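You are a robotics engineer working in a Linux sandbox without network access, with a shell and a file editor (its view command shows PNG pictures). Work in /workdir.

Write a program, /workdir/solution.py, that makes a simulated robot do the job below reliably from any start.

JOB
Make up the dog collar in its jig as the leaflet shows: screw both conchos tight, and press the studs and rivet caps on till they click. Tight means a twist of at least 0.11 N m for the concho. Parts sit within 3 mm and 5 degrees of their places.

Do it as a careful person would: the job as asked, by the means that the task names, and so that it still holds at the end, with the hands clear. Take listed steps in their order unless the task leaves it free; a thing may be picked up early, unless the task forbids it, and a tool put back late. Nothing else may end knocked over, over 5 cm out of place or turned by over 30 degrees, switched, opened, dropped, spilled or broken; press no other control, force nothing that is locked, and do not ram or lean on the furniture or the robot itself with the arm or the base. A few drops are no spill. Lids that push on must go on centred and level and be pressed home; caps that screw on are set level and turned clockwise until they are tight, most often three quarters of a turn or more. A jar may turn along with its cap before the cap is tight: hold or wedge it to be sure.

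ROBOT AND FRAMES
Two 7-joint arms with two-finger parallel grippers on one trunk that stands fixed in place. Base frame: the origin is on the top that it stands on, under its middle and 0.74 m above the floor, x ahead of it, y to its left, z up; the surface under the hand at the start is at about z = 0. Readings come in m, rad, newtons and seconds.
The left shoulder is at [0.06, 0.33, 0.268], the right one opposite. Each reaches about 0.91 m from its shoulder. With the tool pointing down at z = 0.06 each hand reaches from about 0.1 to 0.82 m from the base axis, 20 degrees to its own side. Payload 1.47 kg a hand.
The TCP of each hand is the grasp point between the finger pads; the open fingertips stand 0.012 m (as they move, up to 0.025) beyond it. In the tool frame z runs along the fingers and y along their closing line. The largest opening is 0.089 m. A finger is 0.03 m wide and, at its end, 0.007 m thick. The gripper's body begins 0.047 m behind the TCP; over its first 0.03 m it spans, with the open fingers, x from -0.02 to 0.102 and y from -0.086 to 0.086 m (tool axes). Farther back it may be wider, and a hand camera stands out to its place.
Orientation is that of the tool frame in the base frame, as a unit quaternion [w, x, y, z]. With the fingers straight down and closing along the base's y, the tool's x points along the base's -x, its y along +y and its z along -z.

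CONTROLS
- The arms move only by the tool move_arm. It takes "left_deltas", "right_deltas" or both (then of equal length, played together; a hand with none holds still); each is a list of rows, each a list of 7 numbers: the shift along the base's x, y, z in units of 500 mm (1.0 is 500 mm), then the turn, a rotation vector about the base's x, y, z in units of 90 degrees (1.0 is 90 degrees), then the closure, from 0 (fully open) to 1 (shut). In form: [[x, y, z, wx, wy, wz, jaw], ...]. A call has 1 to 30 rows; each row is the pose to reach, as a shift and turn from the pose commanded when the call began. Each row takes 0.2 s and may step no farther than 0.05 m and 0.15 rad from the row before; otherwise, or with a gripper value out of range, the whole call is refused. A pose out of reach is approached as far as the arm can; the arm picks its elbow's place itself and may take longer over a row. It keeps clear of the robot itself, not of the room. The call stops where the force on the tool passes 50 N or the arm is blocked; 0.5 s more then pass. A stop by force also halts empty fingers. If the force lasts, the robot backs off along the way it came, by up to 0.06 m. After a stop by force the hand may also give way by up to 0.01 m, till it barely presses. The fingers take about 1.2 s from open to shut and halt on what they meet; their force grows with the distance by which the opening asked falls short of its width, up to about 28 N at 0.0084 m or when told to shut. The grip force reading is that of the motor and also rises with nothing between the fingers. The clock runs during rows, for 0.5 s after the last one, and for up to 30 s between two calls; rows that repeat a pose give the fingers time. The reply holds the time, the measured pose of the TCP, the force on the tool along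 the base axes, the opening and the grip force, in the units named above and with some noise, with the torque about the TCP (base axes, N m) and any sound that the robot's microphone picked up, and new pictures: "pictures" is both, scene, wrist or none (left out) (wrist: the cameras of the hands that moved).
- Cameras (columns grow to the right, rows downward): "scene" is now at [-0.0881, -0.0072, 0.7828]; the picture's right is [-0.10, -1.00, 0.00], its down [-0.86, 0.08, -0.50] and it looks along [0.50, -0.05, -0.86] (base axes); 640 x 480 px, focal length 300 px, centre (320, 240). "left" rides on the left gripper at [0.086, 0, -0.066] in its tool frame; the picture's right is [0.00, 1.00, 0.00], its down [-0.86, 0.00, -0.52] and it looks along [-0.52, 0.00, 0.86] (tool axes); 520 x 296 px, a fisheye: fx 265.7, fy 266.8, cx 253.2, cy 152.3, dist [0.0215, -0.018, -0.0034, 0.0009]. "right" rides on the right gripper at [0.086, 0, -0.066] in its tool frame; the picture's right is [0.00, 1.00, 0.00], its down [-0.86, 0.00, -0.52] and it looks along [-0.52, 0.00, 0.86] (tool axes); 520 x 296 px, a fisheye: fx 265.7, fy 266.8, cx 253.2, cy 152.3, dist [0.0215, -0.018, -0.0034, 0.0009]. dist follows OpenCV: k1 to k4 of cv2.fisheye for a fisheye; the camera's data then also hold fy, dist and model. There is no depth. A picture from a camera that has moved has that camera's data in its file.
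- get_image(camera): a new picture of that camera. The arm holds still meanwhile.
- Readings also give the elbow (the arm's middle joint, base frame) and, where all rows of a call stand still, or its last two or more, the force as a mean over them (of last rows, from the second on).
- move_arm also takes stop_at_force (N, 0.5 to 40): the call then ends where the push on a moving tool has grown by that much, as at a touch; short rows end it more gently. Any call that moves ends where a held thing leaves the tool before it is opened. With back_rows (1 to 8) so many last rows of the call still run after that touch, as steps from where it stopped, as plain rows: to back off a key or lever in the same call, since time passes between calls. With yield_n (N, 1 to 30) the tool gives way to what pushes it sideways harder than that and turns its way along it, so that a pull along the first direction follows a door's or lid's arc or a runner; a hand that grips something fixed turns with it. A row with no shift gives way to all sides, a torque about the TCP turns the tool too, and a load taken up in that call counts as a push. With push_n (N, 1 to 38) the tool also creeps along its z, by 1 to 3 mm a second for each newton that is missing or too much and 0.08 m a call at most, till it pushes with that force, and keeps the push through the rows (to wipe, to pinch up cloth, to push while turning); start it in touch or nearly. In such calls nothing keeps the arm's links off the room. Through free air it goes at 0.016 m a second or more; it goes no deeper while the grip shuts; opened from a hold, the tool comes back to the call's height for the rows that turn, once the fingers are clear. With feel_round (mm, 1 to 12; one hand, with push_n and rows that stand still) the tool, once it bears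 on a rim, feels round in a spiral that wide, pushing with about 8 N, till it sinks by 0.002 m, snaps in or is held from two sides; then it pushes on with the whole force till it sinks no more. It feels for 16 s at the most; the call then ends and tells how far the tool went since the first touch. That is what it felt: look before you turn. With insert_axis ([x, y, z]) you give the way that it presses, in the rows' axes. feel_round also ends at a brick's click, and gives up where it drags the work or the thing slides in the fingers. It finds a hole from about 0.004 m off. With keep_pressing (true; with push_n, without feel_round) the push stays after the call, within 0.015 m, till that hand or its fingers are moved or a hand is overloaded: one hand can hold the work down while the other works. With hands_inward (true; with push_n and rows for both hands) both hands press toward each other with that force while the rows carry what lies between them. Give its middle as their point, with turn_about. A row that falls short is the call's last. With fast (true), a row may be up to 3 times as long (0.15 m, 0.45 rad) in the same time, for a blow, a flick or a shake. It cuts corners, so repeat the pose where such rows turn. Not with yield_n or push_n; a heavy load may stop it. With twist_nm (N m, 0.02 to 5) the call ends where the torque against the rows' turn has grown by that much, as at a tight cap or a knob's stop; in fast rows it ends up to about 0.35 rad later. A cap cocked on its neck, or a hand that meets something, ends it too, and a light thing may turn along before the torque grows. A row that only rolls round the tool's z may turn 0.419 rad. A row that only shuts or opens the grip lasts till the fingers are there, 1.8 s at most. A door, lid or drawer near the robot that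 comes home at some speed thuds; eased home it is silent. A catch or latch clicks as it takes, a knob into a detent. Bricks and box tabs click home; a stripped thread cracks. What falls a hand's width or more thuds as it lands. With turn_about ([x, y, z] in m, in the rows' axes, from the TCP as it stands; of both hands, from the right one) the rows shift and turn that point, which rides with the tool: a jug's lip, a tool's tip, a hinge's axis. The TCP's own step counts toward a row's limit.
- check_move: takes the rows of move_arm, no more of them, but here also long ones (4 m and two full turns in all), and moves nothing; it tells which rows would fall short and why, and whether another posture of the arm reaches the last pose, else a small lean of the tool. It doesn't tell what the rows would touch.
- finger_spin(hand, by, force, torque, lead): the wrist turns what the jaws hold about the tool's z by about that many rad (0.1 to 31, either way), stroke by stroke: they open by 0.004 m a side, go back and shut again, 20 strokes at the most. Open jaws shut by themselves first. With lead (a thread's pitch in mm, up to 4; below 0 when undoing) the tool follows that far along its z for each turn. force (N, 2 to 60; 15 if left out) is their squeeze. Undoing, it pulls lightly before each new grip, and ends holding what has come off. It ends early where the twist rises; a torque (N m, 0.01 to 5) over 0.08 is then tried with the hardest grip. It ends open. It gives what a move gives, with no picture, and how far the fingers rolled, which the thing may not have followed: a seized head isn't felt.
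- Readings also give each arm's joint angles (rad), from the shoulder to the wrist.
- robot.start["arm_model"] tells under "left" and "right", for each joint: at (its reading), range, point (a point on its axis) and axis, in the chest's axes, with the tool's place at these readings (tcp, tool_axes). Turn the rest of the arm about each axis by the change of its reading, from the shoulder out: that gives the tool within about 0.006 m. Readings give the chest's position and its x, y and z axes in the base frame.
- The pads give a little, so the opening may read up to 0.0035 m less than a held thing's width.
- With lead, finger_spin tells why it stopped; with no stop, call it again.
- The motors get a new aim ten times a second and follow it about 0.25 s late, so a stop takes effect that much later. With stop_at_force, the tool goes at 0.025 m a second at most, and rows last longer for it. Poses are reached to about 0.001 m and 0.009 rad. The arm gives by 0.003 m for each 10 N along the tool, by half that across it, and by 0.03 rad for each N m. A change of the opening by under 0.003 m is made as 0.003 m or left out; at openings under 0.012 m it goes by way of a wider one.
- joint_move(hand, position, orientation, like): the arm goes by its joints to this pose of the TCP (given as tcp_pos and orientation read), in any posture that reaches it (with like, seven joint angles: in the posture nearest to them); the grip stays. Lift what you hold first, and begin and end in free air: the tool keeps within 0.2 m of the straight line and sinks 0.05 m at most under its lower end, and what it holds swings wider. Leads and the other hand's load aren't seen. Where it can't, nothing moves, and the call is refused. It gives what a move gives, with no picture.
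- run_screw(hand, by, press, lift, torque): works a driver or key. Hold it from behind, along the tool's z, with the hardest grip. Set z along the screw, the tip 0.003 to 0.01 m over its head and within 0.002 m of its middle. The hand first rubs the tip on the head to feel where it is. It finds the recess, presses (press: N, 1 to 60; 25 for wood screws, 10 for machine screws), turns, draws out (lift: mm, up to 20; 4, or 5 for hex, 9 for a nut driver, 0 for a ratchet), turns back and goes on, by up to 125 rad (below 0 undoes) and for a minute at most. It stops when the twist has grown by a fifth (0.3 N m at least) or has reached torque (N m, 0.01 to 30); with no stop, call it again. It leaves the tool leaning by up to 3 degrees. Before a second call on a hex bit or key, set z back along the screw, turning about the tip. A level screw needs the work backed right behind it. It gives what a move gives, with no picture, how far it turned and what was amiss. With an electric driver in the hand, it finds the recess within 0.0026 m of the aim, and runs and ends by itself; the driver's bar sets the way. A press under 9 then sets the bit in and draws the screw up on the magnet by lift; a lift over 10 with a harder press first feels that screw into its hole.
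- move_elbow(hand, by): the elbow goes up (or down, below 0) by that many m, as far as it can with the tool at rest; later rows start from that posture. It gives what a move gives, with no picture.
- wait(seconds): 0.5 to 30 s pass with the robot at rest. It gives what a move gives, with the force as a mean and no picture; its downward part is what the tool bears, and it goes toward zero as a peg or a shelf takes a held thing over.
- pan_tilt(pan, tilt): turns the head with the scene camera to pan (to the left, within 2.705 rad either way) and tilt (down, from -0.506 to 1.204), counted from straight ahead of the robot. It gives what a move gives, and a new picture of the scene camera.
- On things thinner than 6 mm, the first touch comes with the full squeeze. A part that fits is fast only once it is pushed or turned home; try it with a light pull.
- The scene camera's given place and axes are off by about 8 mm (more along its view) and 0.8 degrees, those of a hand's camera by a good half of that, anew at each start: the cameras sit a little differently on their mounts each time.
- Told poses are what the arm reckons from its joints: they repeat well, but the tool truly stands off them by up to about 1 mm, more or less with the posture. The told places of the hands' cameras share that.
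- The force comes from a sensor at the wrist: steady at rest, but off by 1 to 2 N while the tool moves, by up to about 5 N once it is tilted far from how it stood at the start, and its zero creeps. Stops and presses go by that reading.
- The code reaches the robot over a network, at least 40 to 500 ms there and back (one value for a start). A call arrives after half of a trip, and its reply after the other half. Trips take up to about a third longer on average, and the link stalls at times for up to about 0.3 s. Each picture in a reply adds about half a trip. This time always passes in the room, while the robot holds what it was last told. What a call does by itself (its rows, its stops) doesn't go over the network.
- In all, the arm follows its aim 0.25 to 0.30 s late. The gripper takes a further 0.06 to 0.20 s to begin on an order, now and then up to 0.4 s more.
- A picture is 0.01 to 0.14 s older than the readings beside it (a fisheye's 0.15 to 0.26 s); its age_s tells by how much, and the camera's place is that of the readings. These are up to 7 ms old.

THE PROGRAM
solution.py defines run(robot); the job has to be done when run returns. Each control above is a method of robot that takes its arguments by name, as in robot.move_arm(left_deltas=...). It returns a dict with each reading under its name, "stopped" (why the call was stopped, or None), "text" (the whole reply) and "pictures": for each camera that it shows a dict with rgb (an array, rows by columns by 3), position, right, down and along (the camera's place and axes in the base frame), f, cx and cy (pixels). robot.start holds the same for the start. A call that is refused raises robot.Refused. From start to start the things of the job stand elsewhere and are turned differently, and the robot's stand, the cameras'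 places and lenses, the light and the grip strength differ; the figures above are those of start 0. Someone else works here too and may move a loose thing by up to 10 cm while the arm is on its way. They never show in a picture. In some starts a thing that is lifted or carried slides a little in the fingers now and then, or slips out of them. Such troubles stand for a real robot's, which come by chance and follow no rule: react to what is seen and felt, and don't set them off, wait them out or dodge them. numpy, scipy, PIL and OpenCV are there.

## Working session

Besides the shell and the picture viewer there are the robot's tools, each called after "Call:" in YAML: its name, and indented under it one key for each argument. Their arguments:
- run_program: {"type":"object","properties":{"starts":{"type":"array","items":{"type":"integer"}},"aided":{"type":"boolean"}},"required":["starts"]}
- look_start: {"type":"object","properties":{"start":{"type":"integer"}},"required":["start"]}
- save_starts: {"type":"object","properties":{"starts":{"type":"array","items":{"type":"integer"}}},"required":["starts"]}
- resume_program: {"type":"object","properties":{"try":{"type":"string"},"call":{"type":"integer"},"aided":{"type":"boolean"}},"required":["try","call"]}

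Start 0 reads:
time: 0.0
left_tcp_pos: [0.4814, 0.1159, 0.2799]
left_orientation: [0.0, 0.0, 1.0, 0.0]
left_wrist_force: [0.0, 0.0, 0.0]
left_torque: [0.0, 0.0, 0.0]
left_width: 0.0888
left_gripper_force: 0.1
left_joint angles: [0.332, -0.017, 0.138, 1.911, 0.003, 1.248, -2.674]
left_elbow: [0.1021, 0.3082, 0.5619]
right_tcp_pos: [0.398, -0.237, 0.3022]
right_orientation: [0.0, 0.001, 1.0, 0.0]
right_wrist_force: [0.0, 0.0, 0.0]
right_torque: [0.0, 0.0, 0.0]
right_width: 0.0888
right_gripper_force: 0.1
right_joint angles: [1.325, -0.691, -0.782, 2.224, -0.469, 1.461, -2.414]
right_elbow: [0.058, -0.4922, 0.5179]
chest position: [0.0001, 0.0, 0.268]
chest axes: [[1.0, 0.0004, 0.0], [-0.0004, 1.0, 0.0], [0.0, 0.0, 1.0]]
head pan, tilt: [-0.099, 1.042]
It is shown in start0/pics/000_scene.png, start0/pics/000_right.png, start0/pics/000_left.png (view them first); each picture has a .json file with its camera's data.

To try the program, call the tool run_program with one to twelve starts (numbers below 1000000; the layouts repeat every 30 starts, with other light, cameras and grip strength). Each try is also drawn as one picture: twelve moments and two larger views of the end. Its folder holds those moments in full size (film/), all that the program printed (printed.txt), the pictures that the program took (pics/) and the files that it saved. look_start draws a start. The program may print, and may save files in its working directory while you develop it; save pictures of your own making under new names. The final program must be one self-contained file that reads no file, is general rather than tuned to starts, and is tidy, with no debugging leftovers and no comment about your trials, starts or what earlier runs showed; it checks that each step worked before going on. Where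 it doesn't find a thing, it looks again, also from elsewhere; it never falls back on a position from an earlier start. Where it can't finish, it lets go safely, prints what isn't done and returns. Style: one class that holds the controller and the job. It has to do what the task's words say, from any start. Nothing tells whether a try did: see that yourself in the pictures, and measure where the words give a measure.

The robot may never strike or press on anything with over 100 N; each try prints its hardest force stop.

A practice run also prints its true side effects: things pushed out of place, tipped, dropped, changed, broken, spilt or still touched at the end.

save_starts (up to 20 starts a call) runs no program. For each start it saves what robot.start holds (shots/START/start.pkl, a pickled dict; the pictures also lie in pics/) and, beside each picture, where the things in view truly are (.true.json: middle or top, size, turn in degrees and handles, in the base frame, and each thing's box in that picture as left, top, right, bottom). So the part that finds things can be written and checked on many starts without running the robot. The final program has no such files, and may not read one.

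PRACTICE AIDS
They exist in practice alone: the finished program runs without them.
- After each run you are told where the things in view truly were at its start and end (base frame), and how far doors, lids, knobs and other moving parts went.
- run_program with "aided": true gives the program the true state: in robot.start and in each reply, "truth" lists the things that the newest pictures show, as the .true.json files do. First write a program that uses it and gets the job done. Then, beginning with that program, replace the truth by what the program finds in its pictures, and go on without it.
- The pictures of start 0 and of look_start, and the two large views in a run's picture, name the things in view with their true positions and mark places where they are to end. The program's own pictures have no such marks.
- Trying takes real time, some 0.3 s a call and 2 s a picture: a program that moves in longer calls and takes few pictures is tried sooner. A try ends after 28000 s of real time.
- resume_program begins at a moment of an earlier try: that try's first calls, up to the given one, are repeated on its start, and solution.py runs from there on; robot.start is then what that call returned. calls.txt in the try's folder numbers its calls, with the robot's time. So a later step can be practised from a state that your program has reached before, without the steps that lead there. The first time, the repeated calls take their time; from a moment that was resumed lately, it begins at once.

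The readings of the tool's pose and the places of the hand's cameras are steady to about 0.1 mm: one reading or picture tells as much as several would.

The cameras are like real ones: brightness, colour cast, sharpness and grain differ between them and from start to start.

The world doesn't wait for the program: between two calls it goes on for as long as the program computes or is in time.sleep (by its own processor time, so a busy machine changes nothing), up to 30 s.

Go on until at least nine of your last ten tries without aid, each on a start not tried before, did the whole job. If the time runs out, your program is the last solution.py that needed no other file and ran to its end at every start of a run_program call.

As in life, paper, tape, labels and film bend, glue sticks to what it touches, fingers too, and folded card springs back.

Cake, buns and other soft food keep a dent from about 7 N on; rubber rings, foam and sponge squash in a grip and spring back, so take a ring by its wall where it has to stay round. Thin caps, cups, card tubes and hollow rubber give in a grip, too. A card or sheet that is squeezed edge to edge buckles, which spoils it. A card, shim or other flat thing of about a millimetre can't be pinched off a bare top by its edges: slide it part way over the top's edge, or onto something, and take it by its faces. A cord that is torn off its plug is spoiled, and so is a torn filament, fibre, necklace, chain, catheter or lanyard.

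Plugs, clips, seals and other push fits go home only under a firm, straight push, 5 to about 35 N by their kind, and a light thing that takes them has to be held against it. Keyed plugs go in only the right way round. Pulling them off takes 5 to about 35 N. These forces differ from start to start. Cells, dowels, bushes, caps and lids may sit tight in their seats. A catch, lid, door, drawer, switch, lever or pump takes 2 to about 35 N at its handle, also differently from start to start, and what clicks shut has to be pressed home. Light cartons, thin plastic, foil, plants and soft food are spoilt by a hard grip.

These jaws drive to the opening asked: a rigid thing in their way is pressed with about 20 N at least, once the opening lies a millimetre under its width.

```bash
cd /workdir && ls -laR . | head -50 && cat start0/pics/*.json && nproc && free -g && python3 -c "import numpy, scipy, cv2, PIL; print(numpy.__version__, scipy.__version__, cv2.__version__, PIL.__version__)"
```

```text
.:
total 16
drwxr-xr-x  4 agent agent 4096 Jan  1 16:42 .
drwxr-xr-x 22 root  root  4096 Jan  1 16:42 ..
drwxr-xr-x  2 agent agent 4096 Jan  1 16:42 pics
drwxr-xr-x  3 agent agent 4096 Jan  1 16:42 start0

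./pics:
total 8
drwxr-xr-x 2 agent agent 4096 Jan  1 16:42 .
drwxr-xr-x 4 agent agent 4096 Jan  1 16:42 ..

./start0:
total 12
drwxr-xr-x 3 agent agent 4096 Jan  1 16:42 .
drwxr-xr-x 4 agent agent 4096 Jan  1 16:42 ..
drwxr-xr-x 2 agent agent 4096 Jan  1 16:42 pics

./start0/pics:
total 920
drwxr-xr-x 2 agent agent   4096 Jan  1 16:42 .
drwxr-xr-x 3 agent agent   4096 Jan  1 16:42 ..
-rw-r--r-- 1 agent agent    271 Jan  1  1970 000_left.json
-rw-r--r-- 1 agent agent 240056 Jan  1  1970 000_left.png
-rw-r--r-- 1 agent agent    273 Jan  1  1970 000_right.json
-rw-r--r-- 1 agent agent 214916 Jan  1  1970 000_right.png
-rw-r--r-- 1 agent agent    201 Jan  1  1970 000_scene.json
-rw-r--r-- 1 agent agent 462756 Jan  1  1970 000_scene.png
{"position": [0.3946, 0.1154, 0.3463], "right": [-0.0009, 1.0, 0.0009], "down": [0.8558, 0.0003, 0.5173], "along": [0.5173, 0.0012, -0.8558], "f": 265.7, "cx": 253.2, "cy": 152.3, "fy": 266.8, "dist": [0.0215, -0.018, -0.0034, 0.0009], "model": "fisheye", "age_s": 0.177}{"position": [0.3107, -0.2375, 0.3691], "right": [0.0015, 1.0, 0.0002], "down": [0.8555, -0.0013, 0.5177], "along": [0.5177, -0.0006, -0.8555], "f": 265.7, "cx": 253.2, "cy": 152.3, "fy": 266.8, "dist": [0.0215, -0.018, -0.0034, 0.0009], "model": "fisheye", "age_s": 0.187}{"position": [-0.0881, -0.0072, 0.7828], "right": [-0.0982, -0.9952, 0.0], "down": [-0.8593, 0.0848, -0.5044], "along": [0.5019, -0.0495, -0.8635], "f": 299.5, "cx": 320.0, "cy": 240.0, "age_s": 0.091}2
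               total        used        free      shared  buff/cache   available
Mem:               3           0           3           0           0           3
Swap:              0           0           0
2.3.5 1.16.1 4.12.0 12.3.0
```

View /workdir/start0/pics/000_scene.png

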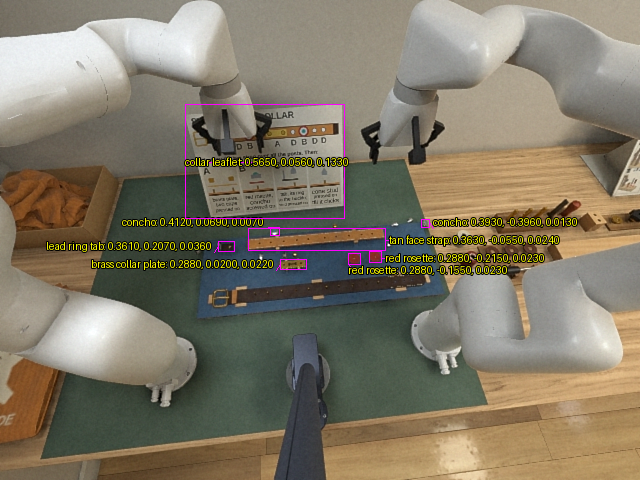

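View /workdir/start0/pics/000_right.png

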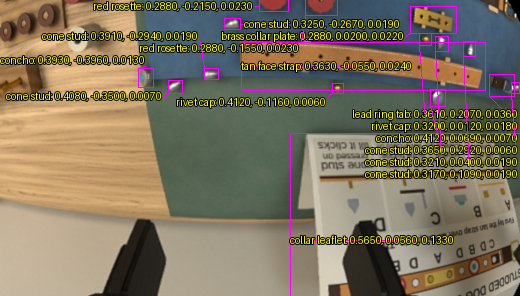

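View /workdir/start0/pics/000_left.png

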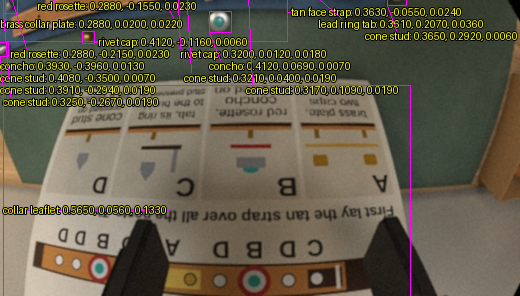

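Call:
save_starts:
  starts: [0,1,2,3,4,5,6,7,8,9,10,11,12,13,14,15,16,17,18,19]

```text
shots/0: start.pkl, pics/000_scene.true.json, pics/000_right.true.json, pics/000_left.true.json
shots/1: start.pkl, pics/000_scene.true.json, pics/000_right.true.json, pics/000_left.true.json
shots/2: start.pkl, pics/000_scene.true.json, pics/000_right.true.json, pics/000_left.true.json
shots/3: start.pkl, pics/000_scene.true.json, pics/000_right.true.json, pics/000_left.true.json
shots/4: start.pkl, pics/000_scene.true.json, pics/000_right.true.json, pics/000_left.true.json
shots/5: start.pkl, pics/000_scene.true.json, pics/000_right.true.json, pics/000_left.true.json
shots/6: start.pkl, pics/000_scene.true.json, pics/000_right.true.json, pics/000_left.true.json
shots/7: start.pkl, pics/000_scene.true.json, pics/000_right.true.json, pics/000_left.true.json
shots/8: start.pkl, pics/000_scene.true.json, pics/000_right.true.json, pics/000_left.true.json
shots/9: start.pkl, pics/000_scene.true.json, pics/000_right.true.json, pics/000_left.true.json
shots/10: start.pkl, pics/000_scene.true.json, pics/000_right.true.json, pics/000_left.true.json
shots/11: start.pkl, pics/000_scene.true.json, pics/000_right.true.json, pics/000_left.true.json
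shots/12: start.pkl, pics/000_scene.true.json, pics/000_right.true.json, pics/000_left.true.json
shots/13: start.pkl, pics/000_scene.true.json, pics/000_right.true.json, pics/000_left.true.json
shots/14: start.pkl, pics/000_scene.true.json, pics/000_right.true.json, pics/000_left.true.json
shots/15: start.pkl, pics/000_scene.true.json, pics/000_right.true.json, pics/000_left.true.json
shots/16: start.pkl, pics/000_scene.true.json, pics/000_right.true.json, pics/000_left.true.json
shots/17: start.pkl, pics/000_scene.true.json, pics/000_right.true.json, pics/000_left.true.json
shots/18: start.pkl, pics/000_scene.true.json, pics/000_right.true.json, pics/000_left.true.json
shots/19: start.pkl, pics/000_scene.true.json, pics/000_right.true.json, pics/000_left.true.json
```

Call:
look_start:
  start: 1

```text
time: 0.0
left_tcp_pos: [0.4325, 0.1665, 0.2646]
left_orientation: [0.0, -0.001, 1.0, 0.0]
left_wrist_force: [0.0, 0.0, 0.0]
left_torque: [0.0, 0.0, 0.0]
left_width: 0.0889
left_gripper_force: 0.1
left_joint angles: [0.682, -0.239, -0.244, 2.178, -0.061, 1.196, -2.674]
left_elbow: [0.0531, 0.3519, 0.5651]
right_tcp_pos: [0.3864, -0.2542, 0.3473]
right_orientation: [0.0, -0.001, 1.0, 0.0]
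right_wrist_force: [0.0, 0.0, 0.0]
right_torque: [0.0, 0.0, 0.0]
right_width: 0.0889
right_gripper_force: 0.1
right_joint angles: [1.307, -0.737, -0.719, 2.128, -0.457, 1.607, -2.428]
right_elbow: [0.05, -0.501, 0.512]
chest position: [0.0001, -0.0001, 0.268]
chest axes: [[1.0, 0.0004, 0.0], [-0.0004, 1.0, 0.0], [0.0, 0.0, 1.0]]
head pan, tilt: [-0.026, 1.086]
pictures: runs/002_start1/pics/000_scene.png, runs/002_start1/pics/000_right.png, runs/002_start1/pics/000_left.png
```

Call:
save_starts:
  starts: [20,21,22,23,24,25,26,27,28,29]

```text
shots/20: start.pkl, pics/000_scene.true.json, pics/000_right.true.json, pics/000_left.true.json
shots/21: start.pkl, pics/000_scene.true.json, pics/000_right.true.json, pics/000_left.true.json
shots/22: start.pkl, pics/000_scene.true.json, pics/000_right.true.json, pics/000_left.true.json
shots/23: start.pkl, pics/000_scene.true.json, pics/000_right.true.json, pics/000_left.true.json
shots/24: start.pkl, pics/000_scene.true.json, pics/000_right.true.json, pics/000_left.true.json
shots/25: start.pkl, pics/000_scene.true.json, pics/000_right.true.json, pics/000_left.true.json
shots/26: start.pkl, pics/000_scene.true.json, pics/000_right.true.json, pics/000_left.true.json
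shots/27: start.pkl, pics/000_scene.true.json, pics/000_right.true.json, pics/000_left.true.json
shots/28: start.pkl, pics/000_scene.true.json, pics/000_right.true.json, pics/000_left.true.json
shots/29: start.pkl, pics/000_scene.true.json, pics/000_right.true.json, pics/000_left.true.json
```

```bash
cd /workdir && ls -R shots/0 runs && cat shots/0/pics/000_scene.true.json && echo && cat shots/0/pics/000_right.true.json && python3 -c "
import pickle
d=pickle.load(open('shots/0/start.pkl','rb'))
for k,v in d.items():
    if k=='pictures':
        for c,p in v.items(): print(c,{a:(b if a!='rgb' else b.shape) for a,b in p.items()})
    else: print(k,':',v)
"
```

```text
runs:
002_start1

runs/002_start1:
pics

runs/002_start1/pics:
000_left.json
000_left.png
000_right.json
000_right.png
000_scene.json
000_scene.png

shots/0:
pics
start.pkl

shots/0/pics:
000_left.json
000_left.png
000_left.true.json
000_right.json
000_right.png
000_right.true.json
000_scene.json
000_scene.png
000_scene.true.json
{"time_s": 0.0, "things": [{"name": "tan face strap", "centre": [0.363, -0.055, 0.024], "size": [0.4, 0.033, 0.004], "yaw": -90.0, "tilt": 0, "foot_top_z": [0.022, 0.026], "box": [248, 228, 385, 250]}, {"name": "brass collar plate", "centre": [0.288, 0.02, 0.022], "size": [0.072, 0.022, 0.002], "yaw": -90.0, "tilt": 0, "foot_top_z": [0.021, 0.023], "box": [280, 259, 306, 269]}, {"name": "red rosette", "centre": [0.288, -0.155, 0.023], "size": [0.036, 0.036, 0.003], "yaw": -90.0, "tilt": 0, "foot_top_z": [0.021, 0.024], "box": [348, 253, 360, 264]}, {"name": "red rosette", "centre": [0.288, -0.215, 0.023], "size": [0.036, 0.036, 0.003], "yaw": -90.0, "tilt": 0, "foot_top_z": [0.021, 0.024], "box": [369, 251, 381, 262]}, {"name": "lead ring tab", "centre": [0.361, 0.207, 0.036], "size":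 [0.04, 0.028, 0.03], "yaw": -90.0, "tilt": 0, "foot_top_z": [0.021, 0.051], "box": [218, 241, 234, 251]}, {"name": "rivet cap", "centre": [0.412, -0.116, 0.006], "size": [0.013, 0.013, 0.012], "yaw": 85.0, "tilt": 0, "foot_top_z": [0.0, 0.012]}, {"name": "rivet cap", "centre": [0.32, 0.012, 0.018], "size": [0.013, 0.013, 0.012], "yaw": 167.0, "tilt": 0, "foot_top_z": [0.012, 0.024]}, {"name": "concho", "centre": [0.412, 0.069, 0.007], "size": [0.025, 0.025, 0.014], "yaw": -167.0, "tilt": 0, "foot_top_z": [0.0, 0.014], "box": [270, 227, 279, 235]}, {"name": "concho", "centre": [0.393, -0.396, 0.013], "size": [0.025, 0.025, 0.014], "yaw": 108.0, "tilt": 38, "foot_top_z": [-0.003, 0.028], "box": [421, 219, 429, 227]}, {"name": "cone stud", "centre": [0.365, 0.292, 0.006], "size": [0.014, 0.014, 0.018], "yaw": 19.0, "tilt": 119, "foot_top_z": [-0.007, 0.019]}, {"name": "cone stud", "centre": [0.321, 0.04, 0.019], "size": [0.014, 0.014, 0.018], "yaw": -9.0, "tilt": 90, "foot_top_z": [0.012, 0.026]}, {"name": "cone stud", "centre": [0.317, 0.109, 0.019], "size": [0.014, 0.014, 0.018], "yaw": 178.0, "tilt": 90, "foot_top_z": [0.012, 0.026]}, {"name": "cone stud", "centre": [0.408, -0.35, 0.007], "size": [0.014, 0.014, 0.018], "yaw": 123.0, "tilt": 90, "foot_top_z": [0.0, 0.014]}, {"name": "cone stud", "centre": [0.391, -0.294, 0.019], "size": [0.014, 0.014, 0.018], "yaw": 97.0, "tilt": 90, "foot_top_z": [0.012, 0.026]}, {"name": "cone stud", "centre": [0.325, -0.267, 0.019], "size": [0.014, 0.014, 0.018], "yaw": -73.0, "tilt": 90, "foot_top_z": [0.012, 0.026]}, {"name": "collar leaflet", "centre": [0.565, 0.056, 0.133], "size": [0.42, 0.159, 0.265], "yaw": -89.0, "tilt": 0, "foot_top_z": [0.0, 0.265], "box": [185, 104, 344, 218]}]}
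{"time_s": 0.0, "things": [{"name": "tan face strap", "centre": [0.363, -0.055, 0.024], "size": [0.4, 0.033, 0.004], "yaw": -90.0, "tilt": 0, "foot_top_z": [0.022, 0.026], "box": [241, 42, 485, 90]}, {"name": "brass collar plate", "centre": [0.288, 0.02, 0.022], "size": [0.072, 0.022, 0.002], "yaw": -90.0, "tilt": 0, "foot_top_z": [0.021, 0.023], "box": [410, 6, 456, 33]}, {"name": "red rosette", "centre": [0.288, -0.155, 0.023], "size": [0.036, 0.036, 0.003], "yaw": -90.0, "tilt": 0, "foot_top_z": [0.021, 0.024], "box": [305, -16, 337, 15]}, {"name": "red rosette", "centre": [0.288, -0.215, 0.023], "size": [0.036, 0.036, 0.003], "yaw": -90.0, "tilt": 0, "foot_top_z": [0.021, 0.024], "box": [259, -18, 288, 11]}, {"name": "lead ring tab", "centre": [0.361, 0.207, 0.036], "size": [0.04, 0.028, 0.03], "yaw": -90.0, "tilt": 0, "foot_top_z": [0.021, 0.051], "box": [489, 74, 514, 96]}, {"name": "rivet cap", "centre": [0.412, -0.116, 0.006], "size": [0.013, 0.013, 0.012], "yaw": 85.0, "tilt": 0, "foot_top_z": [0.0, 0.012], "box": [332, 83, 343, 93]}, {"name": "rivet cap", "centre": [0.32, 0.012, 0.018], "size": [0.013, 0.013, 0.012], "yaw": 167.0, "tilt": 0, "foot_top_z": [0.012, 0.024], "box": [419, 33, 431, 45]}, {"name": "concho", "centre": [0.412, 0.069, 0.007], "size": [0.025, 0.025, 0.014], "yaw": -167.0, "tilt": 0, "foot_top_z": [0.0, 0.014], "box": [430, 89, 445, 106]}, {"name": "concho", "centre": [0.393, -0.396, 0.013], "size": [0.025, 0.025, 0.014], "yaw": 108.0, "tilt": 38, "foot_top_z": [-0.003, 0.028], "box": [138, 68, 153, 87]}, {"name": "cone stud", "centre": [0.365, 0.292, 0.006], "size": [0.014, 0.014, 0.018], "yaw": 19.0, "tilt": 119, "foot_top_z": [-0.007, 0.019], "box": [511, 82, 519, 93]}, {"name": "cone stud", "centre": [0.321, 0.04, 0.019], "size": [0.014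, 0.014, 0.018], "yaw": -9.0, "tilt": 90, "foot_top_z": [0.012, 0.026], "box": [435, 36, 448, 51]}, {"name": "cone stud", "centre": [0.317, 0.109, 0.019], "size": [0.014, 0.014, 0.018], "yaw": 178.0, "tilt": 90, "foot_top_z": [0.012, 0.026], "box": [463, 41, 475, 56]}, {"name": "cone stud", "centre": [0.408, -0.35, 0.007], "size": [0.014, 0.014, 0.018], "yaw": 123.0, "tilt": 90, "foot_top_z": [0.0, 0.014], "box": [168, 80, 182, 93]}, {"name": "cone stud", "centre": [0.391, -0.294, 0.019], "size": [0.014, 0.014, 0.018], "yaw": 97.0, "tilt": 90, "foot_top_z": [0.012, 0.026], "box": [204, 68, 218, 79]}, {"name": "cone stud", "centre": [0.325, -0.267, 0.019], "size": [0.014, 0.014, 0.018], "yaw": -73.0, "tilt": 90, "foot_top_z": [0.012, 0.026], "box": [224, 18, 240, 29]}, {"name": "collar leaflet", "centre": [0.565, 0.056, 0.133], "size": [0.42, 0.159, 0.265], "yaw": -89.0, "tilt": 0, "foot_top_z": [0.0, 0.265], "box": [290, 133, 543, 348]}]}stopped : None
text : time: 0.0
left_tcp_pos: [0.4814, 0.1159, 0.2799]
left_orientation: [0.0, 0.0, 1.0, 0.0]
left_wrist_force: [0.0, 0.0, 0.0]
left_torque: [0.0, 0.0, 0.0]
left_width: 0.0888
left_gripper_force: 0.1
left_joint angles: [0.332, -0.017, 0.138, 1.911, 0.003, 1.248, -2.674]
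left_elbow: [0.1021, 0.3082, 0.5619]
right_tcp_pos: [0.398, -0.237, 0.3022]
right_orientation: [0.0, 0.001, 1.0, 0.0]
right_wrist_force: [0.0, 0.0, 0.0]
right_torque: [0.0, 0.0, 0.0]
right_width: 0.0888
right_gripper_force: 0.1
right_joint angles: [1.325, -0.691, -0.782, 2.224, -0.469, 1.461, -2.414]
right_elbow: [0.058, -0.4922, 0.5179]
chest position: [0.0001, 0.0, 0.268]
chest axes: [[1.0, 0.0004, 0.0], [-0.0004, 1.0, 0.0], [0.0, 0.0, 1.0]]
head pan, tilt: [-0.099, 1.042]
time : 0.0
left_tcp_pos : [0.4814, 0.1159, 0.2799]
left_orientation : [0.0, 0.0, 1.0, 0.0]
left_wrist_force : [0.0, 0.0, 0.0]
left_torque : [0.0, 0.0, 0.0]
left_width : 0.0888
left_gripper_force : 0.1
left_joint angles : [0.332, -0.017, 0.138, 1.911, 0.003, 1.248, -2.674]
left_elbow : [0.1021, 0.3082, 0.5619]
right_tcp_pos : [0.398, -0.237, 0.3022]
right_orientation : [0.0, 0.001, 1.0, 0.0]
right_wrist_force : [0.0, 0.0, 0.0]
right_torque : [0.0, 0.0, 0.0]
right_width : 0.0888
right_gripper_force : 0.1
right_joint angles : [1.325, -0.691, -0.782, 2.224, -0.469, 1.461, -2.414]
right_elbow : [0.058, -0.4922, 0.5179]
chest position : [0.0001, 0.0, 0.268]
chest axes : [[1.0, 0.0004, 0.0], [-0.0004, 1.0, 0.0], [0.0, 0.0, 1.0]]
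head pan, tilt : [-0.099, 1.042]
scene {'position': array([-0.0881, -0.0072,  0.7828]), 'right': array([-0.0982, -0.9952,  0.    ]), 'down': array([-0.8593,  0.0848, -0.5044]), 'along': array([ 0.5019, -0.0495, -0.8635]), 'f': 299.5, 'cx': 320.0, 'cy': 240.0, 'age_s': 0.091, 'rgb': (480, 640, 3)}
right {'position': array([ 0.3107, -0.2375,  0.3691]), 'right': array([1.5e-03, 1.0e+00, 2.0e-04]), 'down': array([ 0.8555, -0.0013,  0.5177]), 'along': array([ 5.177e-01, -6.000e-04, -8.555e-01]), 'f': 265.7, 'cx': 253.2, 'cy': 152.3, 'fy': 266.8, 'dist': array([ 0.0215, -0.018 , -0.0034,  0.0009]), 'model': 'fisheye', 'age_s': 0.187, 'rgb': (296, 520, 3)}
left {'position': array([0.3946, 0.1154, 0.3463]), 'right': array([-9.e-04,  1.e+00,  9.e-04]), 'down': array([8.558e-01, 3.000e-04, 5.173e-01]), 'along': array([ 0.5173,  0.0012, -0.8558]), 'f': 265.7, 'cx': 253.2, 'cy': 152.3, 'fy': 266.8, 'dist': array([ 0.0215, -0.018 , -0.0034,  0.0009]), 'model': 'fisheye', 'age_s': 0.177, 'rgb': (296, 520, 3)}
arm_model : {'left': {'at': [0.33161, -0.01798, 0.13736, 1.91166, 0.00262, 1.24756, -2.67297], 'range': [[-3.05433, 3.05433], [-2.02458, 2.05949], [-3.05433, 3.05433], [-0.05236, 3.15905], [-3.05433, 3.05433], [-1.65806, 3.10669], [-3.05433, 3.05433]], 'point': [[0.06, 0.33, 0.0], [0.06, 0.33, 0.0], [0.055, 0.3317, 0.293], [0.1018, 0.308, 0.2939], [0.4135, 0.1501, 0.2587], [0.4135, 0.1501, 0.2587], [0.4813, 0.1158, 0.1617]], 'axis': [[0.0, 0.0, -1.0], [0.3256, 0.9455, 0.0], [0.017, -0.0059, -0.9998], [0.4521, 0.892, 0.0025], [-0.8462, 0.428, 0.3175], [0.4513, 0.8924, 0.0], [0.0, 0.0001, 1.0]], 'slides': [False, False, False, False, False, False, False], 'tcp': [0.4814, 0.1158, 0.0119], 'tool_axes': [[-1.0, -0.0004, 0.0], [-0.0004, 1.0, -0.0001], [0.0, -0.0001, -1.0]]}, 'right': {'at':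 [1.32436, -0.6908, -0.78226, 2.22372, -0.46984, 1.46119, -2.41379], 'range': [[-3.05433, 3.05433], [-2.02458, 2.05949], [-3.05433, 3.05433], [-0.05236, 3.15905], [-3.05433, 3.05433], [-1.65806, 3.10669], [-3.05433, 3.05433]], 'point': [[0.06, -0.33, 0.0], [0.06, -0.33, 0.0], [0.0145, -0.511, 0.2259], [0.0573, -0.4922, 0.2496], [0.3409, -0.2874, 0.2809], [0.3409, -0.2874, 0.2809], [0.3978, -0.237, 0.1839]], 'axis': [[0.0, 0.0, 1.0], [-0.9698, 0.244, 0.0], [-0.1555, -0.6178, 0.7708], [-0.5553, 0.7, 0.4491], [0.7434, 0.6599, -0.1092], [-0.6639, 0.7478, -0.0011], [0.0008, -0.0007, -1.0]], 'slides': [False, False, False, False, False, False, False], 'tcp': [0.3979, -0.2371, 0.0341], 'tool_axes': [[-1.0, 0.0018, -0.0008], [0.0018, 1.0, -0.0007], [0.0008, -0.0007, -1.0]]}}
```

View /workdir/runs/002_start1/pics/000_scene.png

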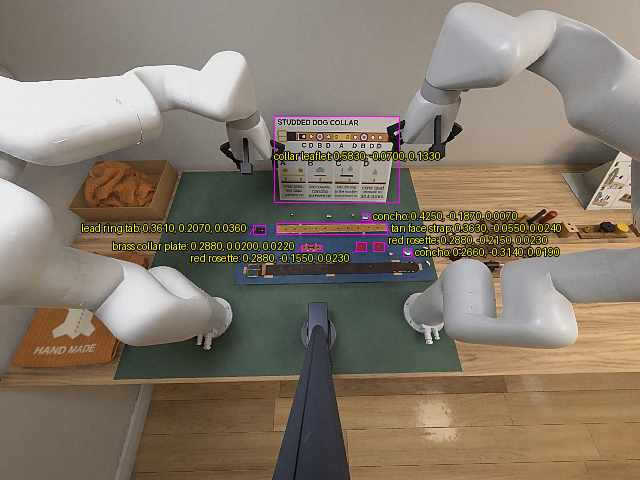

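```bash
cd /workdir && python3 -c "
import json
for s in range(30):
    th={}
    for c in ['scene','left','right']:
        d=json.load(open(f'shots/{s}/pics/000_{c}.true.json'))
        for t in d['things']:
            th[(t['name'],tuple(t['centre']))]=t
    print('---',s)
    for k,t in sorted(th.items()):
        if s<3 or t['name'] not in ['tan face strap','brass collar plate','red rosette','lead ring tab'] : print('  ',t['name'],t['centre'],t['size'] if s<3 else '',t['yaw'],t['tilt'])
    print([ (t['name'][:5],t['centre'],t['yaw']) for k,t in sorted(th.items()) if t['name'] in ['tan face strap','brass collar plate','red rosette','lead ring tab']])
" | head -330
```

```text
--- 0
   brass collar plate [0.288, 0.02, 0.022] [0.072, 0.022, 0.002] -90.0 0
   collar leaflet [0.565, 0.056, 0.133] [0.42, 0.159, 0.265] -89.0 0
   concho [0.393, -0.396, 0.013] [0.025, 0.025, 0.014] 108.0 38
   concho [0.412, 0.069, 0.007] [0.025, 0.025, 0.014] -167.0 0
   cone stud [0.317, 0.109, 0.019] [0.014, 0.014, 0.018] 178.0 90
   cone stud [0.321, 0.04, 0.019] [0.014, 0.014, 0.018] -9.0 90
   cone stud [0.325, -0.267, 0.019] [0.014, 0.014, 0.018] -73.0 90
   cone stud [0.365, 0.292, 0.006] [0.014, 0.014, 0.018] 19.0 119
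   cone stud [0.391, -0.294, 0.019] [0.014, 0.014, 0.018] 97.0 90
   cone stud [0.408, -0.35, 0.007] [0.014, 0.014, 0.018] 123.0 90
   lead ring tab [0.361, 0.207, 0.036] [0.04, 0.028, 0.03] -90.0 0
   red rosette [0.288, -0.215, 0.023] [0.036, 0.036, 0.003] -90.0 0
   red rosette [0.288, -0.155, 0.023] [0.036, 0.036, 0.003] -90.0 0
   rivet cap [0.32, 0.012, 0.018] [0.013, 0.013, 0.012] 167.0 0
   rivet cap [0.412, -0.116, 0.006] [0.013, 0.013, 0.012] 85.0 0
   tan face strap [0.363, -0.055, 0.024] [0.4, 0.033, 0.004] -90.0 0
[('brass', [0.288, 0.02, 0.022], -90.0), ('lead ', [0.361, 0.207, 0.036], -90.0), ('red r', [0.288, -0.215, 0.023], -90.0), ('red r', [0.288, -0.155, 0.023], -90.0), ('tan f', [0.363, -0.055, 0.024], -90.0)]
--- 1
   brass collar plate [0.288, 0.02, 0.022] [0.072, 0.022, 0.002] -90.0 0
   collar leaflet [0.583, -0.07, 0.133] [0.42, 0.159, 0.265] -92.0 0
   concho [0.266, -0.314, 0.019] [0.025, 0.025, 0.014] -10.0 0
   concho [0.425, -0.187, 0.007] [0.025, 0.025, 0.014] 152.0 0
   cone stud [0.22, -0.375, 0.019] [0.014, 0.014, 0.018] -162.0 90
   cone stud [0.258, -0.257, 0.019] [0.014, 0.014, 0.018] -89.0 90
   cone stud [0.279, -0.377, 0.019] [0.014, 0.014, 0.018] 65.0 90
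   cone stud [0.375, 0.254, 0.019] [0.014, 0.014, 0.018] -11.0 90
   cone stud [0.428, -0.049, 0.007] [0.014, 0.014, 0.018] -93.0 90
   cone stud [0.433, -0.137, 0.007] [0.014, 0.014, 0.018] 134.0 92
   lead ring tab [0.361, 0.207, 0.036] [0.04, 0.028, 0.03] -90.0 0
   red rosette [0.288, -0.215, 0.023] [0.036, 0.036, 0.003] -90.0 0
   red rosette [0.288, -0.155, 0.023] [0.036, 0.036, 0.003] -90.0 0
   rivet cap [0.305, 0.113, 0.018] [0.013, 0.013, 0.012] 4.0 0
   rivet cap [0.441, 0.093, 0.006] [0.013, 0.013, 0.012] -99.0 0
   tan face strap [0.363, -0.055, 0.024] [0.4, 0.033, 0.004] -90.0 0
[('brass', [0.288, 0.02, 0.022], -90.0), ('lead ', [0.361, 0.207, 0.036], -90.0), ('red r', [0.288, -0.215, 0.023], -90.0), ('red r', [0.288, -0.155, 0.023], -90.0), ('tan f', [0.363, -0.055, 0.024], -90.0)]
--- 2
   brass collar plate [0.288, 0.02, 0.022] [0.072, 0.022, 0.002] -90.0 0
   collar leaflet [0.572, 0.034, 0.133] [0.42, 0.159, 0.265] -89.0 0
   concho [0.27, -0.368, 0.019] [0.025, 0.025, 0.014] -93.0 0
   concho [0.409, -0.166, 0.012] [0.025, 0.025, 0.014] -92.0 33
   cone stud [0.213, 0.267, 0.019] [0.014, 0.014, 0.018] -79.0 90
   cone stud [0.267, -0.331, 0.019] [0.014, 0.014, 0.018] 25.0 90
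   cone stud [0.288, 0.19, 0.021] [0.014, 0.014, 0.018] 90.0 0
   cone stud [0.394, -0.397, 0.007] [0.014, 0.014, 0.018] -22.0 90
   cone stud [0.422, -0.273, 0.006] [0.014, 0.014, 0.018] -3.0 118
   cone stud [0.429, 0.188, 0.007] [0.014, 0.014, 0.018] -36.0 90
   lead ring tab [0.361, 0.207, 0.036] [0.04, 0.028, 0.03] -90.0 0
   red rosette [0.288, -0.215, 0.023] [0.036, 0.036, 0.003] -90.0 0
   red rosette [0.288, -0.155, 0.023] [0.036, 0.036, 0.003] -90.0 0
   rivet cap [0.411, -0.046, 0.006] [0.013, 0.013, 0.012] -87.0 0
   rivet cap [0.413, 0.017, 0.006] [0.013, 0.013, 0.012] -143.0 0
   tan face strap [0.363, -0.055, 0.024] [0.4, 0.033, 0.004] -90.0 0
[('brass', [0.288, 0.02, 0.022], -90.0), ('lead ', [0.361, 0.207, 0.036], -90.0), ('red r', [0.288, -0.215, 0.023], -90.0), ('red r', [0.288, -0.155, 0.023], -90.0), ('tan f', [0.363, -0.055, 0.024], -90.0)]
--- 3
   collar leaflet [0.55, -0.109, 0.133]  -90.0 0
   concho [0.395, -0.405, 0.007]  -67.0 0
   concho [0.439, -0.082, 0.007]  102.0 0
   cone stud [0.224, -0.45, 0.007]  -114.0 90
   cone stud [0.271, -0.257, 0.019]  -179.0 90
   cone stud [0.305, 0.097, 0.019]  32.0 90
   cone stud [0.319, -0.298, 0.019]  -122.0 90
   cone stud [0.408, 0.155, 0.007]  -72.0 90
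   cone stud [0.426, 0.271, 0.007]  -137.0 90
   rivet cap [0.413, 0.086, 0.006]  100.0 0
   rivet cap [0.461, 0.203, 0.006]  -157.0 0
[('brass', [0.288, 0.02, 0.022], -90.0), ('lead ', [0.361, 0.207, 0.036], -90.0), ('red r', [0.288, -0.215, 0.023], -90.0), ('red r', [0.288, -0.155, 0.023], -90.0), ('tan f', [0.363, -0.055, 0.024], -90.0)]
--- 4
   collar board [0.33, -0.005, 0.013]  -90.0 0
   concho [0.36, -0.005, 0.019]  -163.0 0
   concho [0.459, -0.254, 0.013]  40.0 37
   cone stud [0.265, 0.336, 0.006]  145.0 118
   cone stud [0.4, -0.255, 0.021]  90.0 0
   cone stud [0.41, -0.295, 0.019]  -137.0 90
   cone stud [0.458, 0.161, 0.007]  73.0 90
   cone stud [0.466, -0.312, 0.009]  -19.0 0
   cone stud [0.499, 0.014, 0.007]  -44.0 90
   rivet cap [0.366, 0.173, 0.018]  -131.0 0
   rivet cap [0.503, -0.107, 0.006]  18.0 0
[('brass', [0.338, 0.07, 0.022], -90.0), ('lead ', [0.411, 0.257, 0.036], -90.0), ('red r', [0.338, -0.165, 0.023], -90.0), ('red r', [0.338, -0.105, 0.023], -90.0), ('tan f', [0.413, -0.005, 0.024], -90.0)]
--- 5
   collar leaflet [0.59, -0.012, 0.133]  -91.0 0
   concho [0.405, -0.258, 0.019]  166.0 0
   concho [0.472, 0.065, 0.007]  29.0 0
   cone stud [0.338, -0.351, 0.007]  -98.0 90
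   cone stud [0.371, 0.22, 0.019]  -71.0 90
   cone stud [0.382, -0.359, 0.007]  -175.0 90
   cone stud [0.425, 0.31, 0.019]  55.0 90
   cone stud [0.463, -0.211, 0.007]  -73.0 90
   cone stud [0.469, 0.224, 0.007]  -108.0 90
   rivet cap [0.344, 0.252, 0.018]  -39.0 0
   rivet cap [0.474, -0.088, 0.006]  31.0 0
[('brass', [0.338, 0.07, 0.022], -90.0), ('lead ', [0.411, 0.257, 0.036], -90.0), ('red r', [0.338, -0.165, 0.023], -90.0), ('red r', [0.338, -0.105, 0.023], -90.0), ('tan f', [0.413, -0.005, 0.024], -90.0)]
--- 6
   collar leaflet [0.632, -0.052, 0.133]  -92.0 0
   concho [0.46, -0.272, 0.007]  -38.0 0
   concho [0.488, 0.112, 0.007]  -64.0 0
   cone stud [0.337, -0.351, 0.006]  -8.0 119
   cone stud [0.337, 0.247, 0.019]  113.0 90
   cone stud [0.358, -0.355, 0.007]  94.0 90
   cone stud [0.372, -0.304, 0.019]  159.0 90
   cone stud [0.461, 0.334, 0.007]  38.0 90
   cone stud [0.486, 0.171, 0.007]  -121.0 90
   rivet cap [0.464, -0.149, 0.006]  7.0 0
   rivet cap [0.48, -0.064, 0.006]  -92.0 0
[('brass', [0.338, 0.07, 0.022], -90.0), ('lead ', [0.411, 0.257, 0.036], -90.0), ('red r', [0.338, -0.165, 0.023], -90.0), ('red r', [0.338, -0.105, 0.023], -90.0), ('tan f', [0.413, -0.005, 0.024], -90.0)]
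--- 7
   collar leaflet [0.586, -0.009, 0.133]  -89.0 0
   concho [0.351, -0.392, 0.019]  37.0 0
   concho [0.423, 0.042, 0.007]  -137.0 0
   cone stud [0.248, -0.452, 0.007]  -179.0 90
   cone stud [0.277, 0.241, 0.007]  159.0 90
   cone stud [0.337, -0.453, 0.009]  -97.0 0
   cone stud [0.38, -0.334, 0.019]  -155.0 90
   cone stud [0.429, -0.069, 0.007]  159.0 90
   cone stud [0.437, -0.159, 0.007]  39.0 90
   rivet cap [0.405, 0.152, 0.006]  18.0 0
   rivet cap [0.46, -0.213, 0.006]  75.0 0
[('brass', [0.288, -0.03, 0.022], -90.0), ('lead ', [0.361, 0.157, 0.036], -90.0), ('red r', [0.288, -0.265, 0.023], -90.0), ('red r', [0.288, -0.205, 0.023], -90.0), ('tan f', [0.363, -0.105, 0.024], -90.0)]
--- 8
   collar board [0.33, -0.005, 0.013]  -90.0 0
   concho [0.368, -0.349, 0.007]  106.0 0
   concho [0.49, 0.142, 0.007]  -135.0 0
   cone stud [0.319, -0.241, 0.019]  10.0 90
   cone stud [0.327, 0.185, 0.019]  104.0 90
   cone stud [0.34, -0.309, 0.019]  -57.0 90
   cone stud [0.455, -0.235, 0.006]  3.0 119
   cone stud [0.46, 0.061, 0.007]  55.0 90
   cone stud [0.482, 0.263, 0.007]  149.0 92
   rivet cap [0.46, 0.213, 0.006]  -80.0 0
   rivet cap [0.48, -0.083, 0.006]  173.0 0
[('brass', [0.338, 0.07, 0.022], -90.0), ('lead ', [0.411, 0.257, 0.036], -90.0), ('red r', [0.338, -0.165, 0.023], -90.0), ('red r', [0.338, -0.105, 0.023], -90.0), ('tan f', [0.413, -0.005, 0.024], -90.0)]
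--- 9
   collar leaflet [0.559, -0.005, 0.133]  -90.0 0
   concho [0.314, 0.0, 0.019]  5.0 0
   concho [0.411, -0.233, 0.007]  -83.0 0
   cone stud [0.26, -0.314, 0.019]  -85.0 90
   cone stud [0.294, 0.253, 0.019]  39.0 90
   cone stud [0.298, -0.306, 0.019]  159.0 90
   cone stud [0.319, -0.234, 0.019]  77.0 90
   cone stud [0.331, 0.312, 0.019]  -64.0 90
   cone stud [0.451, 0.252, 0.007]  144.0 90
   rivet cap [0.413, -0.03, 0.006]  15.0 0
   rivet cap [0.421, 0.082, 0.006]  -172.0 0
[('brass', [0.288, 0.07, 0.022], -90.0), ('lead ', [0.361, 0.257, 0.036], -90.0), ('red r', [0.288, -0.165, 0.023], -90.0), ('red r', [0.288, -0.105, 0.023], -90.0), ('tan f', [0.363, -0.005, 0.024], -90.0)]
--- 10
   collar leaflet [0.609, -0.136, 0.133]  -87.0 0
   concho [0.419, -0.356, 0.019]  24.0 0
   concho [0.464, -0.304, 0.007]  -44.0 0
   cone stud [0.291, 0.243, 0.006]  107.0 118
   cone stud [0.316, -0.329, 0.019]  -34.0 90
   cone stud [0.338, -0.398, 0.019]  42.0 90
   cone stud [0.406, -0.406, 0.019]  106.0 90
   cone stud [0.463, -0.07, 0.007]  -75.0 90
   cone stud [0.491, 0.003, 0.007]  94.0 90
   rivet cap [0.307, 0.019, 0.018]  92.0 0
   rivet cap [0.358, 0.068, 0.018]  89.0 0
[('brass', [0.338, -0.03, 0.022], -90.0), ('lead ', [0.411, 0.157, 0.036], -90.0), ('red r', [0.338, -0.265, 0.023], -90.0), ('red r', [0.338, -0.205, 0.023], -90.0), ('tan f', [0.413, -0.105, 0.024], -90.0)]
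--- 11
   collar leaflet [0.637, -0.036, 0.133]  -90.0 0
   concho [0.345, 0.043, 0.019]  -48.0 0
   concho [0.402, -0.369, 0.019]  157.0 0
   cone stud [0.314, 0.245, 0.007]  103.0 90
   cone stud [0.34, -0.422, 0.019]  -132.0 90
   cone stud [0.382, -0.454, 0.007]  -83.0 90
   cone stud [0.424, -0.453, 0.006]  -106.0 118
   cone stud [0.456, 0.045, 0.007]  12.0 90
   cone stud [0.461, -0.058, 0.007]  -35.0 90
   rivet cap [0.455, 0.123, 0.006]  37.0 0
   rivet cap [0.485, -0.219, 0.006]  172.0 0
[('brass', [0.338, -0.03, 0.022], -90.0), ('lead ', [0.411, 0.157, 0.036], -90.0), ('red r', [0.338, -0.265, 0.023], -90.0), ('red r', [0.338, -0.205, 0.023], -90.0), ('tan f', [0.413, -0.105, 0.024], -90.0)]
--- 12
   concho [0.299, -0.451, 0.007]  -112.0 0
   concho [0.467, -0.159, 0.007]  118.0 0
   cone stud [0.319, 0.222, 0.019]  -15.0 90
   cone stud [0.359, -0.419, 0.019]  85.0 90
   cone stud [0.375, -0.328, 0.019]  61.0 90
   cone stud [0.401, -0.404, 0.019]  -113.0 90
   cone stud [0.43, 0.116, 0.019]  7.0 90
   cone stud [0.467, -0.049, 0.007]  156.0 90
   cream sewing spool [0.37, -0.53, 0.022]  -90.0 0
   rivet cap [0.454, 0.024, 0.006]  -91.0 88
   rivet cap [0.507, 0.126, 0.006]  58.0 0
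[('brass', [0.338, -0.03, 0.022], -90.0), ('lead ', [0.411, 0.157, 0.036], -90.0), ('red r', [0.338, -0.265, 0.023], -90.0), ('red r', [0.338, -0.205, 0.023], -90.0), ('tan f', [0.413, -0.105, 0.024], -90.0)]
--- 13
   collar leaflet [0.579, -0.038, 0.133]  -93.0 0
   concho [0.348, -0.346, 0.019]  -11.0 0
   concho [0.425, -0.241, 0.007]  78.0 0
   cone stud [0.234, 0.221, 0.019]  105.0 90
   cone stud [0.298, -0.368, 0.019]  93.0 90
   cone stud [0.396, -0.421, 0.019]  78.0 90
   cone stud [0.41, -0.323, 0.007]  -174.0 90
   cone stud [0.43, -0.038, 0.007]  -144.0 90
   cone stud [0.439, 0.02, 0.007]  -18.0 90
   rivet cap [0.307, -0.107, 0.018]  129.0 0
   rivet cap [0.324, -0.041, 0.018]  -75.0 0
[('brass', [0.288, -0.03, 0.022], -90.0), ('lead ', [0.361, 0.157, 0.036], -90.0), ('red r', [0.288, -0.265, 0.023], -90.0), ('red r', [0.288, -0.205, 0.023], -90.0), ('tan f', [0.363, -0.105, 0.024], -90.0)]
--- 14
   collar leaflet [0.603, -0.029, 0.133]  -93.0 0
   concho [0.345, -0.047, 0.019]  -22.0 0
   concho [0.437, -0.252, 0.019]  -155.0 0
   cone stud [0.317, -0.305, 0.019]  25.0 90
   cone stud [0.335, -0.344, 0.007]  -77.0 90
   cone stud [0.372, 0.065, 0.019]  147.0 90
   cone stud [0.373, -0.26, 0.019]  -153.0 90
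   cone stud [0.377, 0.304, 0.019]  -53.0 90
   cone stud [0.457, 0.162, 0.007]  177.0 90
   rivet cap [0.33, 0.211, 0.018]  77.0 0
   rivet cap [0.482, 0.081, 0.006]  165.0 0
[('brass', [0.338, 0.07, 0.022], -90.0), ('lead ', [0.411, 0.257, 0.036], -90.0), ('red r', [0.338, -0.165, 0.023], -90.0), ('red r', [0.338, -0.105, 0.023], -90.0), ('tan f', [0.413, -0.005, 0.024], -90.0)]
--- 15
   collar leaflet [0.564, -0.091, 0.133]  -93.0 0
   concho [0.269, -0.072, 0.019]  -94.0 0
   concho [0.358, -0.335, 0.019]  48.0 0
   cone stud [0.258, -0.358, 0.019]  1.0 90
   cone stud [0.317, 0.156, 0.019]  96.0 90
   cone stud [0.324, -0.402, 0.007]  -49.0 90
   cone stud [0.397, -0.367, 0.019]  -89.0 90
   cone stud [0.411, 0.283, 0.007]  81.0 90
   cone stud [0.438, 0.079, 0.007]  10.0 90
   rivet cap [0.446, 0.122, 0.006]  -168.0 0
   rivet cap [0.449, -0.003, 0.006]  93.0 0
[('brass', [0.288, 0.02, 0.022], -90.0), ('lead ', [0.361, 0.207, 0.036], -90.0), ('red r', [0.288, -0.215, 0.023], -90.0), ('red r', [0.288, -0.155, 0.023], -90.0), ('tan f', [0.363, -0.055, 0.024], -90.0)]
--- 16
   collar leaflet [0.624, -0.054, 0.133]  -94.0 0
   concho [0.346, -0.003, 0.019]  82.0 0
   concho [0.376, -0.33, 0.019]  150.0 0
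   cone stud [0.314, 0.32, 0.019]  87.0 90
   cone stud [0.334, -0.052, 0.019]  60.0 90
   cone stud [0.373, -0.288, 0.019]  21.0 90
   cone stud [0.411, -0.288, 0.019]  8.0 90
   cone stud [0.457, -0.315, 0.009]  3.0 154
   cone stud [0.501, 0.15, 0.007]  7.0 90
   rivet cap [0.458, -0.126, 0.006]  -22.0 0
   rivet cap [0.473, -0.199, 0.006]  58.0 0
[('brass', [0.338, 0.07, 0.022], -90.0), ('lead ', [0.411, 0.257, 0.036], -90.0), ('red r', [0.338, -0.165, 0.023], -90.0), ('red r', [0.338, -0.105, 0.023], -90.0), ('tan f', [0.413, -0.005, 0.024], -90.0)]
--- 17
   collar leaflet [0.6, -0.05, 0.133]  -88.0 0
   concho [0.3, -0.347, 0.012]  105.0 32
   concho [0.477, 0.051, 0.007]  -100.0 0
   cone stud [0.251, 0.346, 0.006]  96.0 118
   cone stud [0.368, -0.237, 0.019]  73.0 90
   cone stud [0.373, 0.139, 0.019]  -152.0 90
   cone stud [0.4, -0.345, 0.007]  -91.0 90
   cone stud [0.462, -0.281, 0.007]  115.0 90
   cone stud [0.503, 0.229, 0.007]  72.0 90
   rivet cap [0.48, -0.121, 0.006]  163.0 0
   rivet cap [0.488, 0.011, 0.006]  -33.0 0
[('brass', [0.338, 0.07, 0.022], -90.0), ('lead ', [0.411, 0.257, 0.036], -90.0), ('red r', [0.338, -0.165, 0.023], -90.0), ('red r', [0.338, -0.105, 0.023], -90.0), ('tan f', [0.413, -0.005, 0.024], -90.0)]
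--- 18
   collar leaflet [0.556, -0.001, 0.133]  -90.0 0
   concho [0.332, -0.317, 0.019]  -166.0 0
   concho [0.418, -0.132, 0.007]  -46.0 0
   cone stud [0.259, -0.279, 0.019]  -15.0 90
   cone stud [0.288, -0.27, 0.021]  90.0 0
   cone stud [0.315, -0.045, 0.019]  160.0 90
   cone stud [0.32, 0.239, 0.019]  -18.0 90
   cone stud [0.412, -0.272, 0.007]  142.0 90
   cone stud [0.413, 0.084, 0.009]  -8.0 0
   rivet cap [0.326, -0.101, 0.018]  -84.0 0
   rivet cap [0.439, 0.156, 0.006]  66.0 0
[('brass', [0.288, 0.02, 0.022], -90.0), ('lead ', [0.361, 0.207, 0.036], -90.0), ('red r', [0.288, -0.215, 0.023], -90.0), ('red r', [0.288, -0.155, 0.023], -90.0), ('tan f', [0.363, -0.055, 0.024], -90.0)]
--- 19
   collar leaflet [0.57, 0.047, 0.133]  -89.0 0
   concho [0.288, -0.001, 0.019]  90.0 0
   concho [0.338, -0.185, 0.019]  7.0 0
   cone stud [0.243, -0.275, 0.019]  58.0 90
   cone stud [0.288, 0.29, 0.021]  90.0 0
   cone stud [0.32, 0.312, 0.019]  -73.0 90
   cone stud [0.354, -0.296, 0.006]  100.0 119
   cone stud [0.388, -0.229, 0.019]  -14.0 90
   cone stud [0.442, 0.222, 0.007]  96.0 90
   rivet cap [0.414, 0.134, 0.006]  -1.0 0
   rivet cap [0.428, 0.098, 0.006]  127.0 0
[('brass', [0.288, 0.12, 0.022], -90.0), ('lead ', [0.361, 0.307, 0.036], -90.0), ('red r', [0.288, -0.115, 0.023], -90.0), ('red r', [0.288, -0.055, 0.023], -90.0), ('tan f', [0.363, 0.045, 0.024], -90.0)]
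--- 20
   collar leaflet [0.553, -0.134, 0.133]  -85.0 0
   concho [0.288, -0.101, 0.019]  90.0 0
   concho [0.384, -0.314, 0.019]  -18.0 0
   cone stud [0.296, -0.36, 0.019]  -81.0 90
   cone stud [0.306, -0.262, 0.019]  -63.0 90
   cone stud [0.316, 0.082, 0.019]  138.0 90
   cone stud [0.326, 0.272, 0.019]  171.0 90
   cone stud [0.386, -0.366, 0.019]  21.0 90
   cone stud [0.414, 0.011, 0.007]  -65.0 90
   rivet cap [0.266, 0.118, 0.018]  -178.0 0
   rivet cap [0.268, 0.174, 0.018]  129.0 0
[('brass', [0.288, 0.02, 0.022], -90.0), ('lead ', [0.361, 0.207, 0.036], -90.0), ('red r', [0.288, -0.215, 0.023], -90.0), ('red r', [0.288, -0.155, 0.023], -90.0), ('tan f', [0.363, -0.055, 0.024], -90.0)]
--- 21
   collar leaflet [0.561, -0.137, 0.133]  -96.0 0
   concho [0.37, -0.404, 0.019]  -34.0 0
   concho [0.408, -0.257, 0.013]  90.0 36
   cone stud [0.302, -0.088, 0.019]  -102.0 90
   cone stud [0.328, -0.381, 0.019]  -68.0 90
   cone stud [0.341, -0.338, 0.019]  -99.0 90
   cone stud [0.349, 0.245, 0.007]  133.0 90
   cone stud [0.414, -0.411, 0.007]  -46.0 90
   cone stud [0.421, -0.116, 0.007]  -48.0 90
   rivet cap [0.307, 0.071, 0.018]  81.0 0
   rivet cap [0.413, -0.176, 0.006]  -94.0 0
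[('brass', [0.288, -0.03, 0.022], -90.0), ('lead ', [0.361, 0.157, 0.036], -90.0), ('red r', [0.288, -0.265, 0.023], -90.0), ('red r', [0.288, -0.205, 0.023], -90.0), ('tan f', [0.363, -0.105, 0.024], -90.0)]
--- 22
   collar leaflet [0.561, 0.005, 0.133]  -96.0 0
   concho [0.368, -0.452, 0.007]  -168.0 0
   concho [0.411, -0.233, 0.007]  37.0 0
   cone stud [0.29, -0.494, 0.007]  -116.0 90
   cone stud [0.29, -0.41, 0.019]  -13.0 90
   cone stud [0.352, 0.208, 0.019]  51.0 90
   cone stud [0.389, -0.369, 0.019]  17.0 90
   cone stud [0.409, -0.008, 0.007]  139.0 90
   cone stud [0.434, 0.115, 0.007]  69.0 90
   rivet cap [0.322, 0.016, 0.018]  -43.0 0
   rivet cap [0.415, -0.079, 0.006]  7.0 0
[('brass', [0.288, -0.03, 0.022], -90.0), ('lead ', [0.361, 0.157, 0.036], -90.0), ('red r', [0.288, -0.265, 0.023], -90.0), ('red r', [0.288, -0.205, 0.023], -90.0), ('tan f', [0.363, -0.105, 0.024], -90.0)]
--- 23
   collar leaflet [0.565, -0.012, 0.133]  -89.0 0
   concho [0.309, -0.346, 0.019]  -152.0 0
   concho [0.425, -0.014, 0.007]  -97.0 0
   cone stud [0.268, 0.281, 0.007]  38.0 101
   cone stud [0.307, -0.392, 0.006]  -71.0 119
   cone stud [0.315, 0.189, 0.019]  51.0 90
   cone stud [0.325, -0.002, 0.019]  55.0 90
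   cone stud [0.386, -0.385, 0.019]  -135.0 90
   cone stud [0.393, -0.35, 0.019]  -133.0 90
   rivet cap [0.314, 0.095, 0.018]  117.0 0
   rivet cap [0.443, -0.221, 0.006]  -146.0 0
[('brass', [0.288, 0.02, 0.022], -90.0), ('lead ', [0.361, 0.207, 0.036], -90.0), ('red r', [0.288, -0.215, 0.023], -90.0), ('red r', [0.288, -0.155, 0.023], -90.0), ('tan f', [0.363, -0.055, 0.024], -90.0)]
--- 24
   collar board [0.33, -0.005, 0.013]  -90.0 0
   concho [0.318, -0.27, 0.019]  -66.0 0
```

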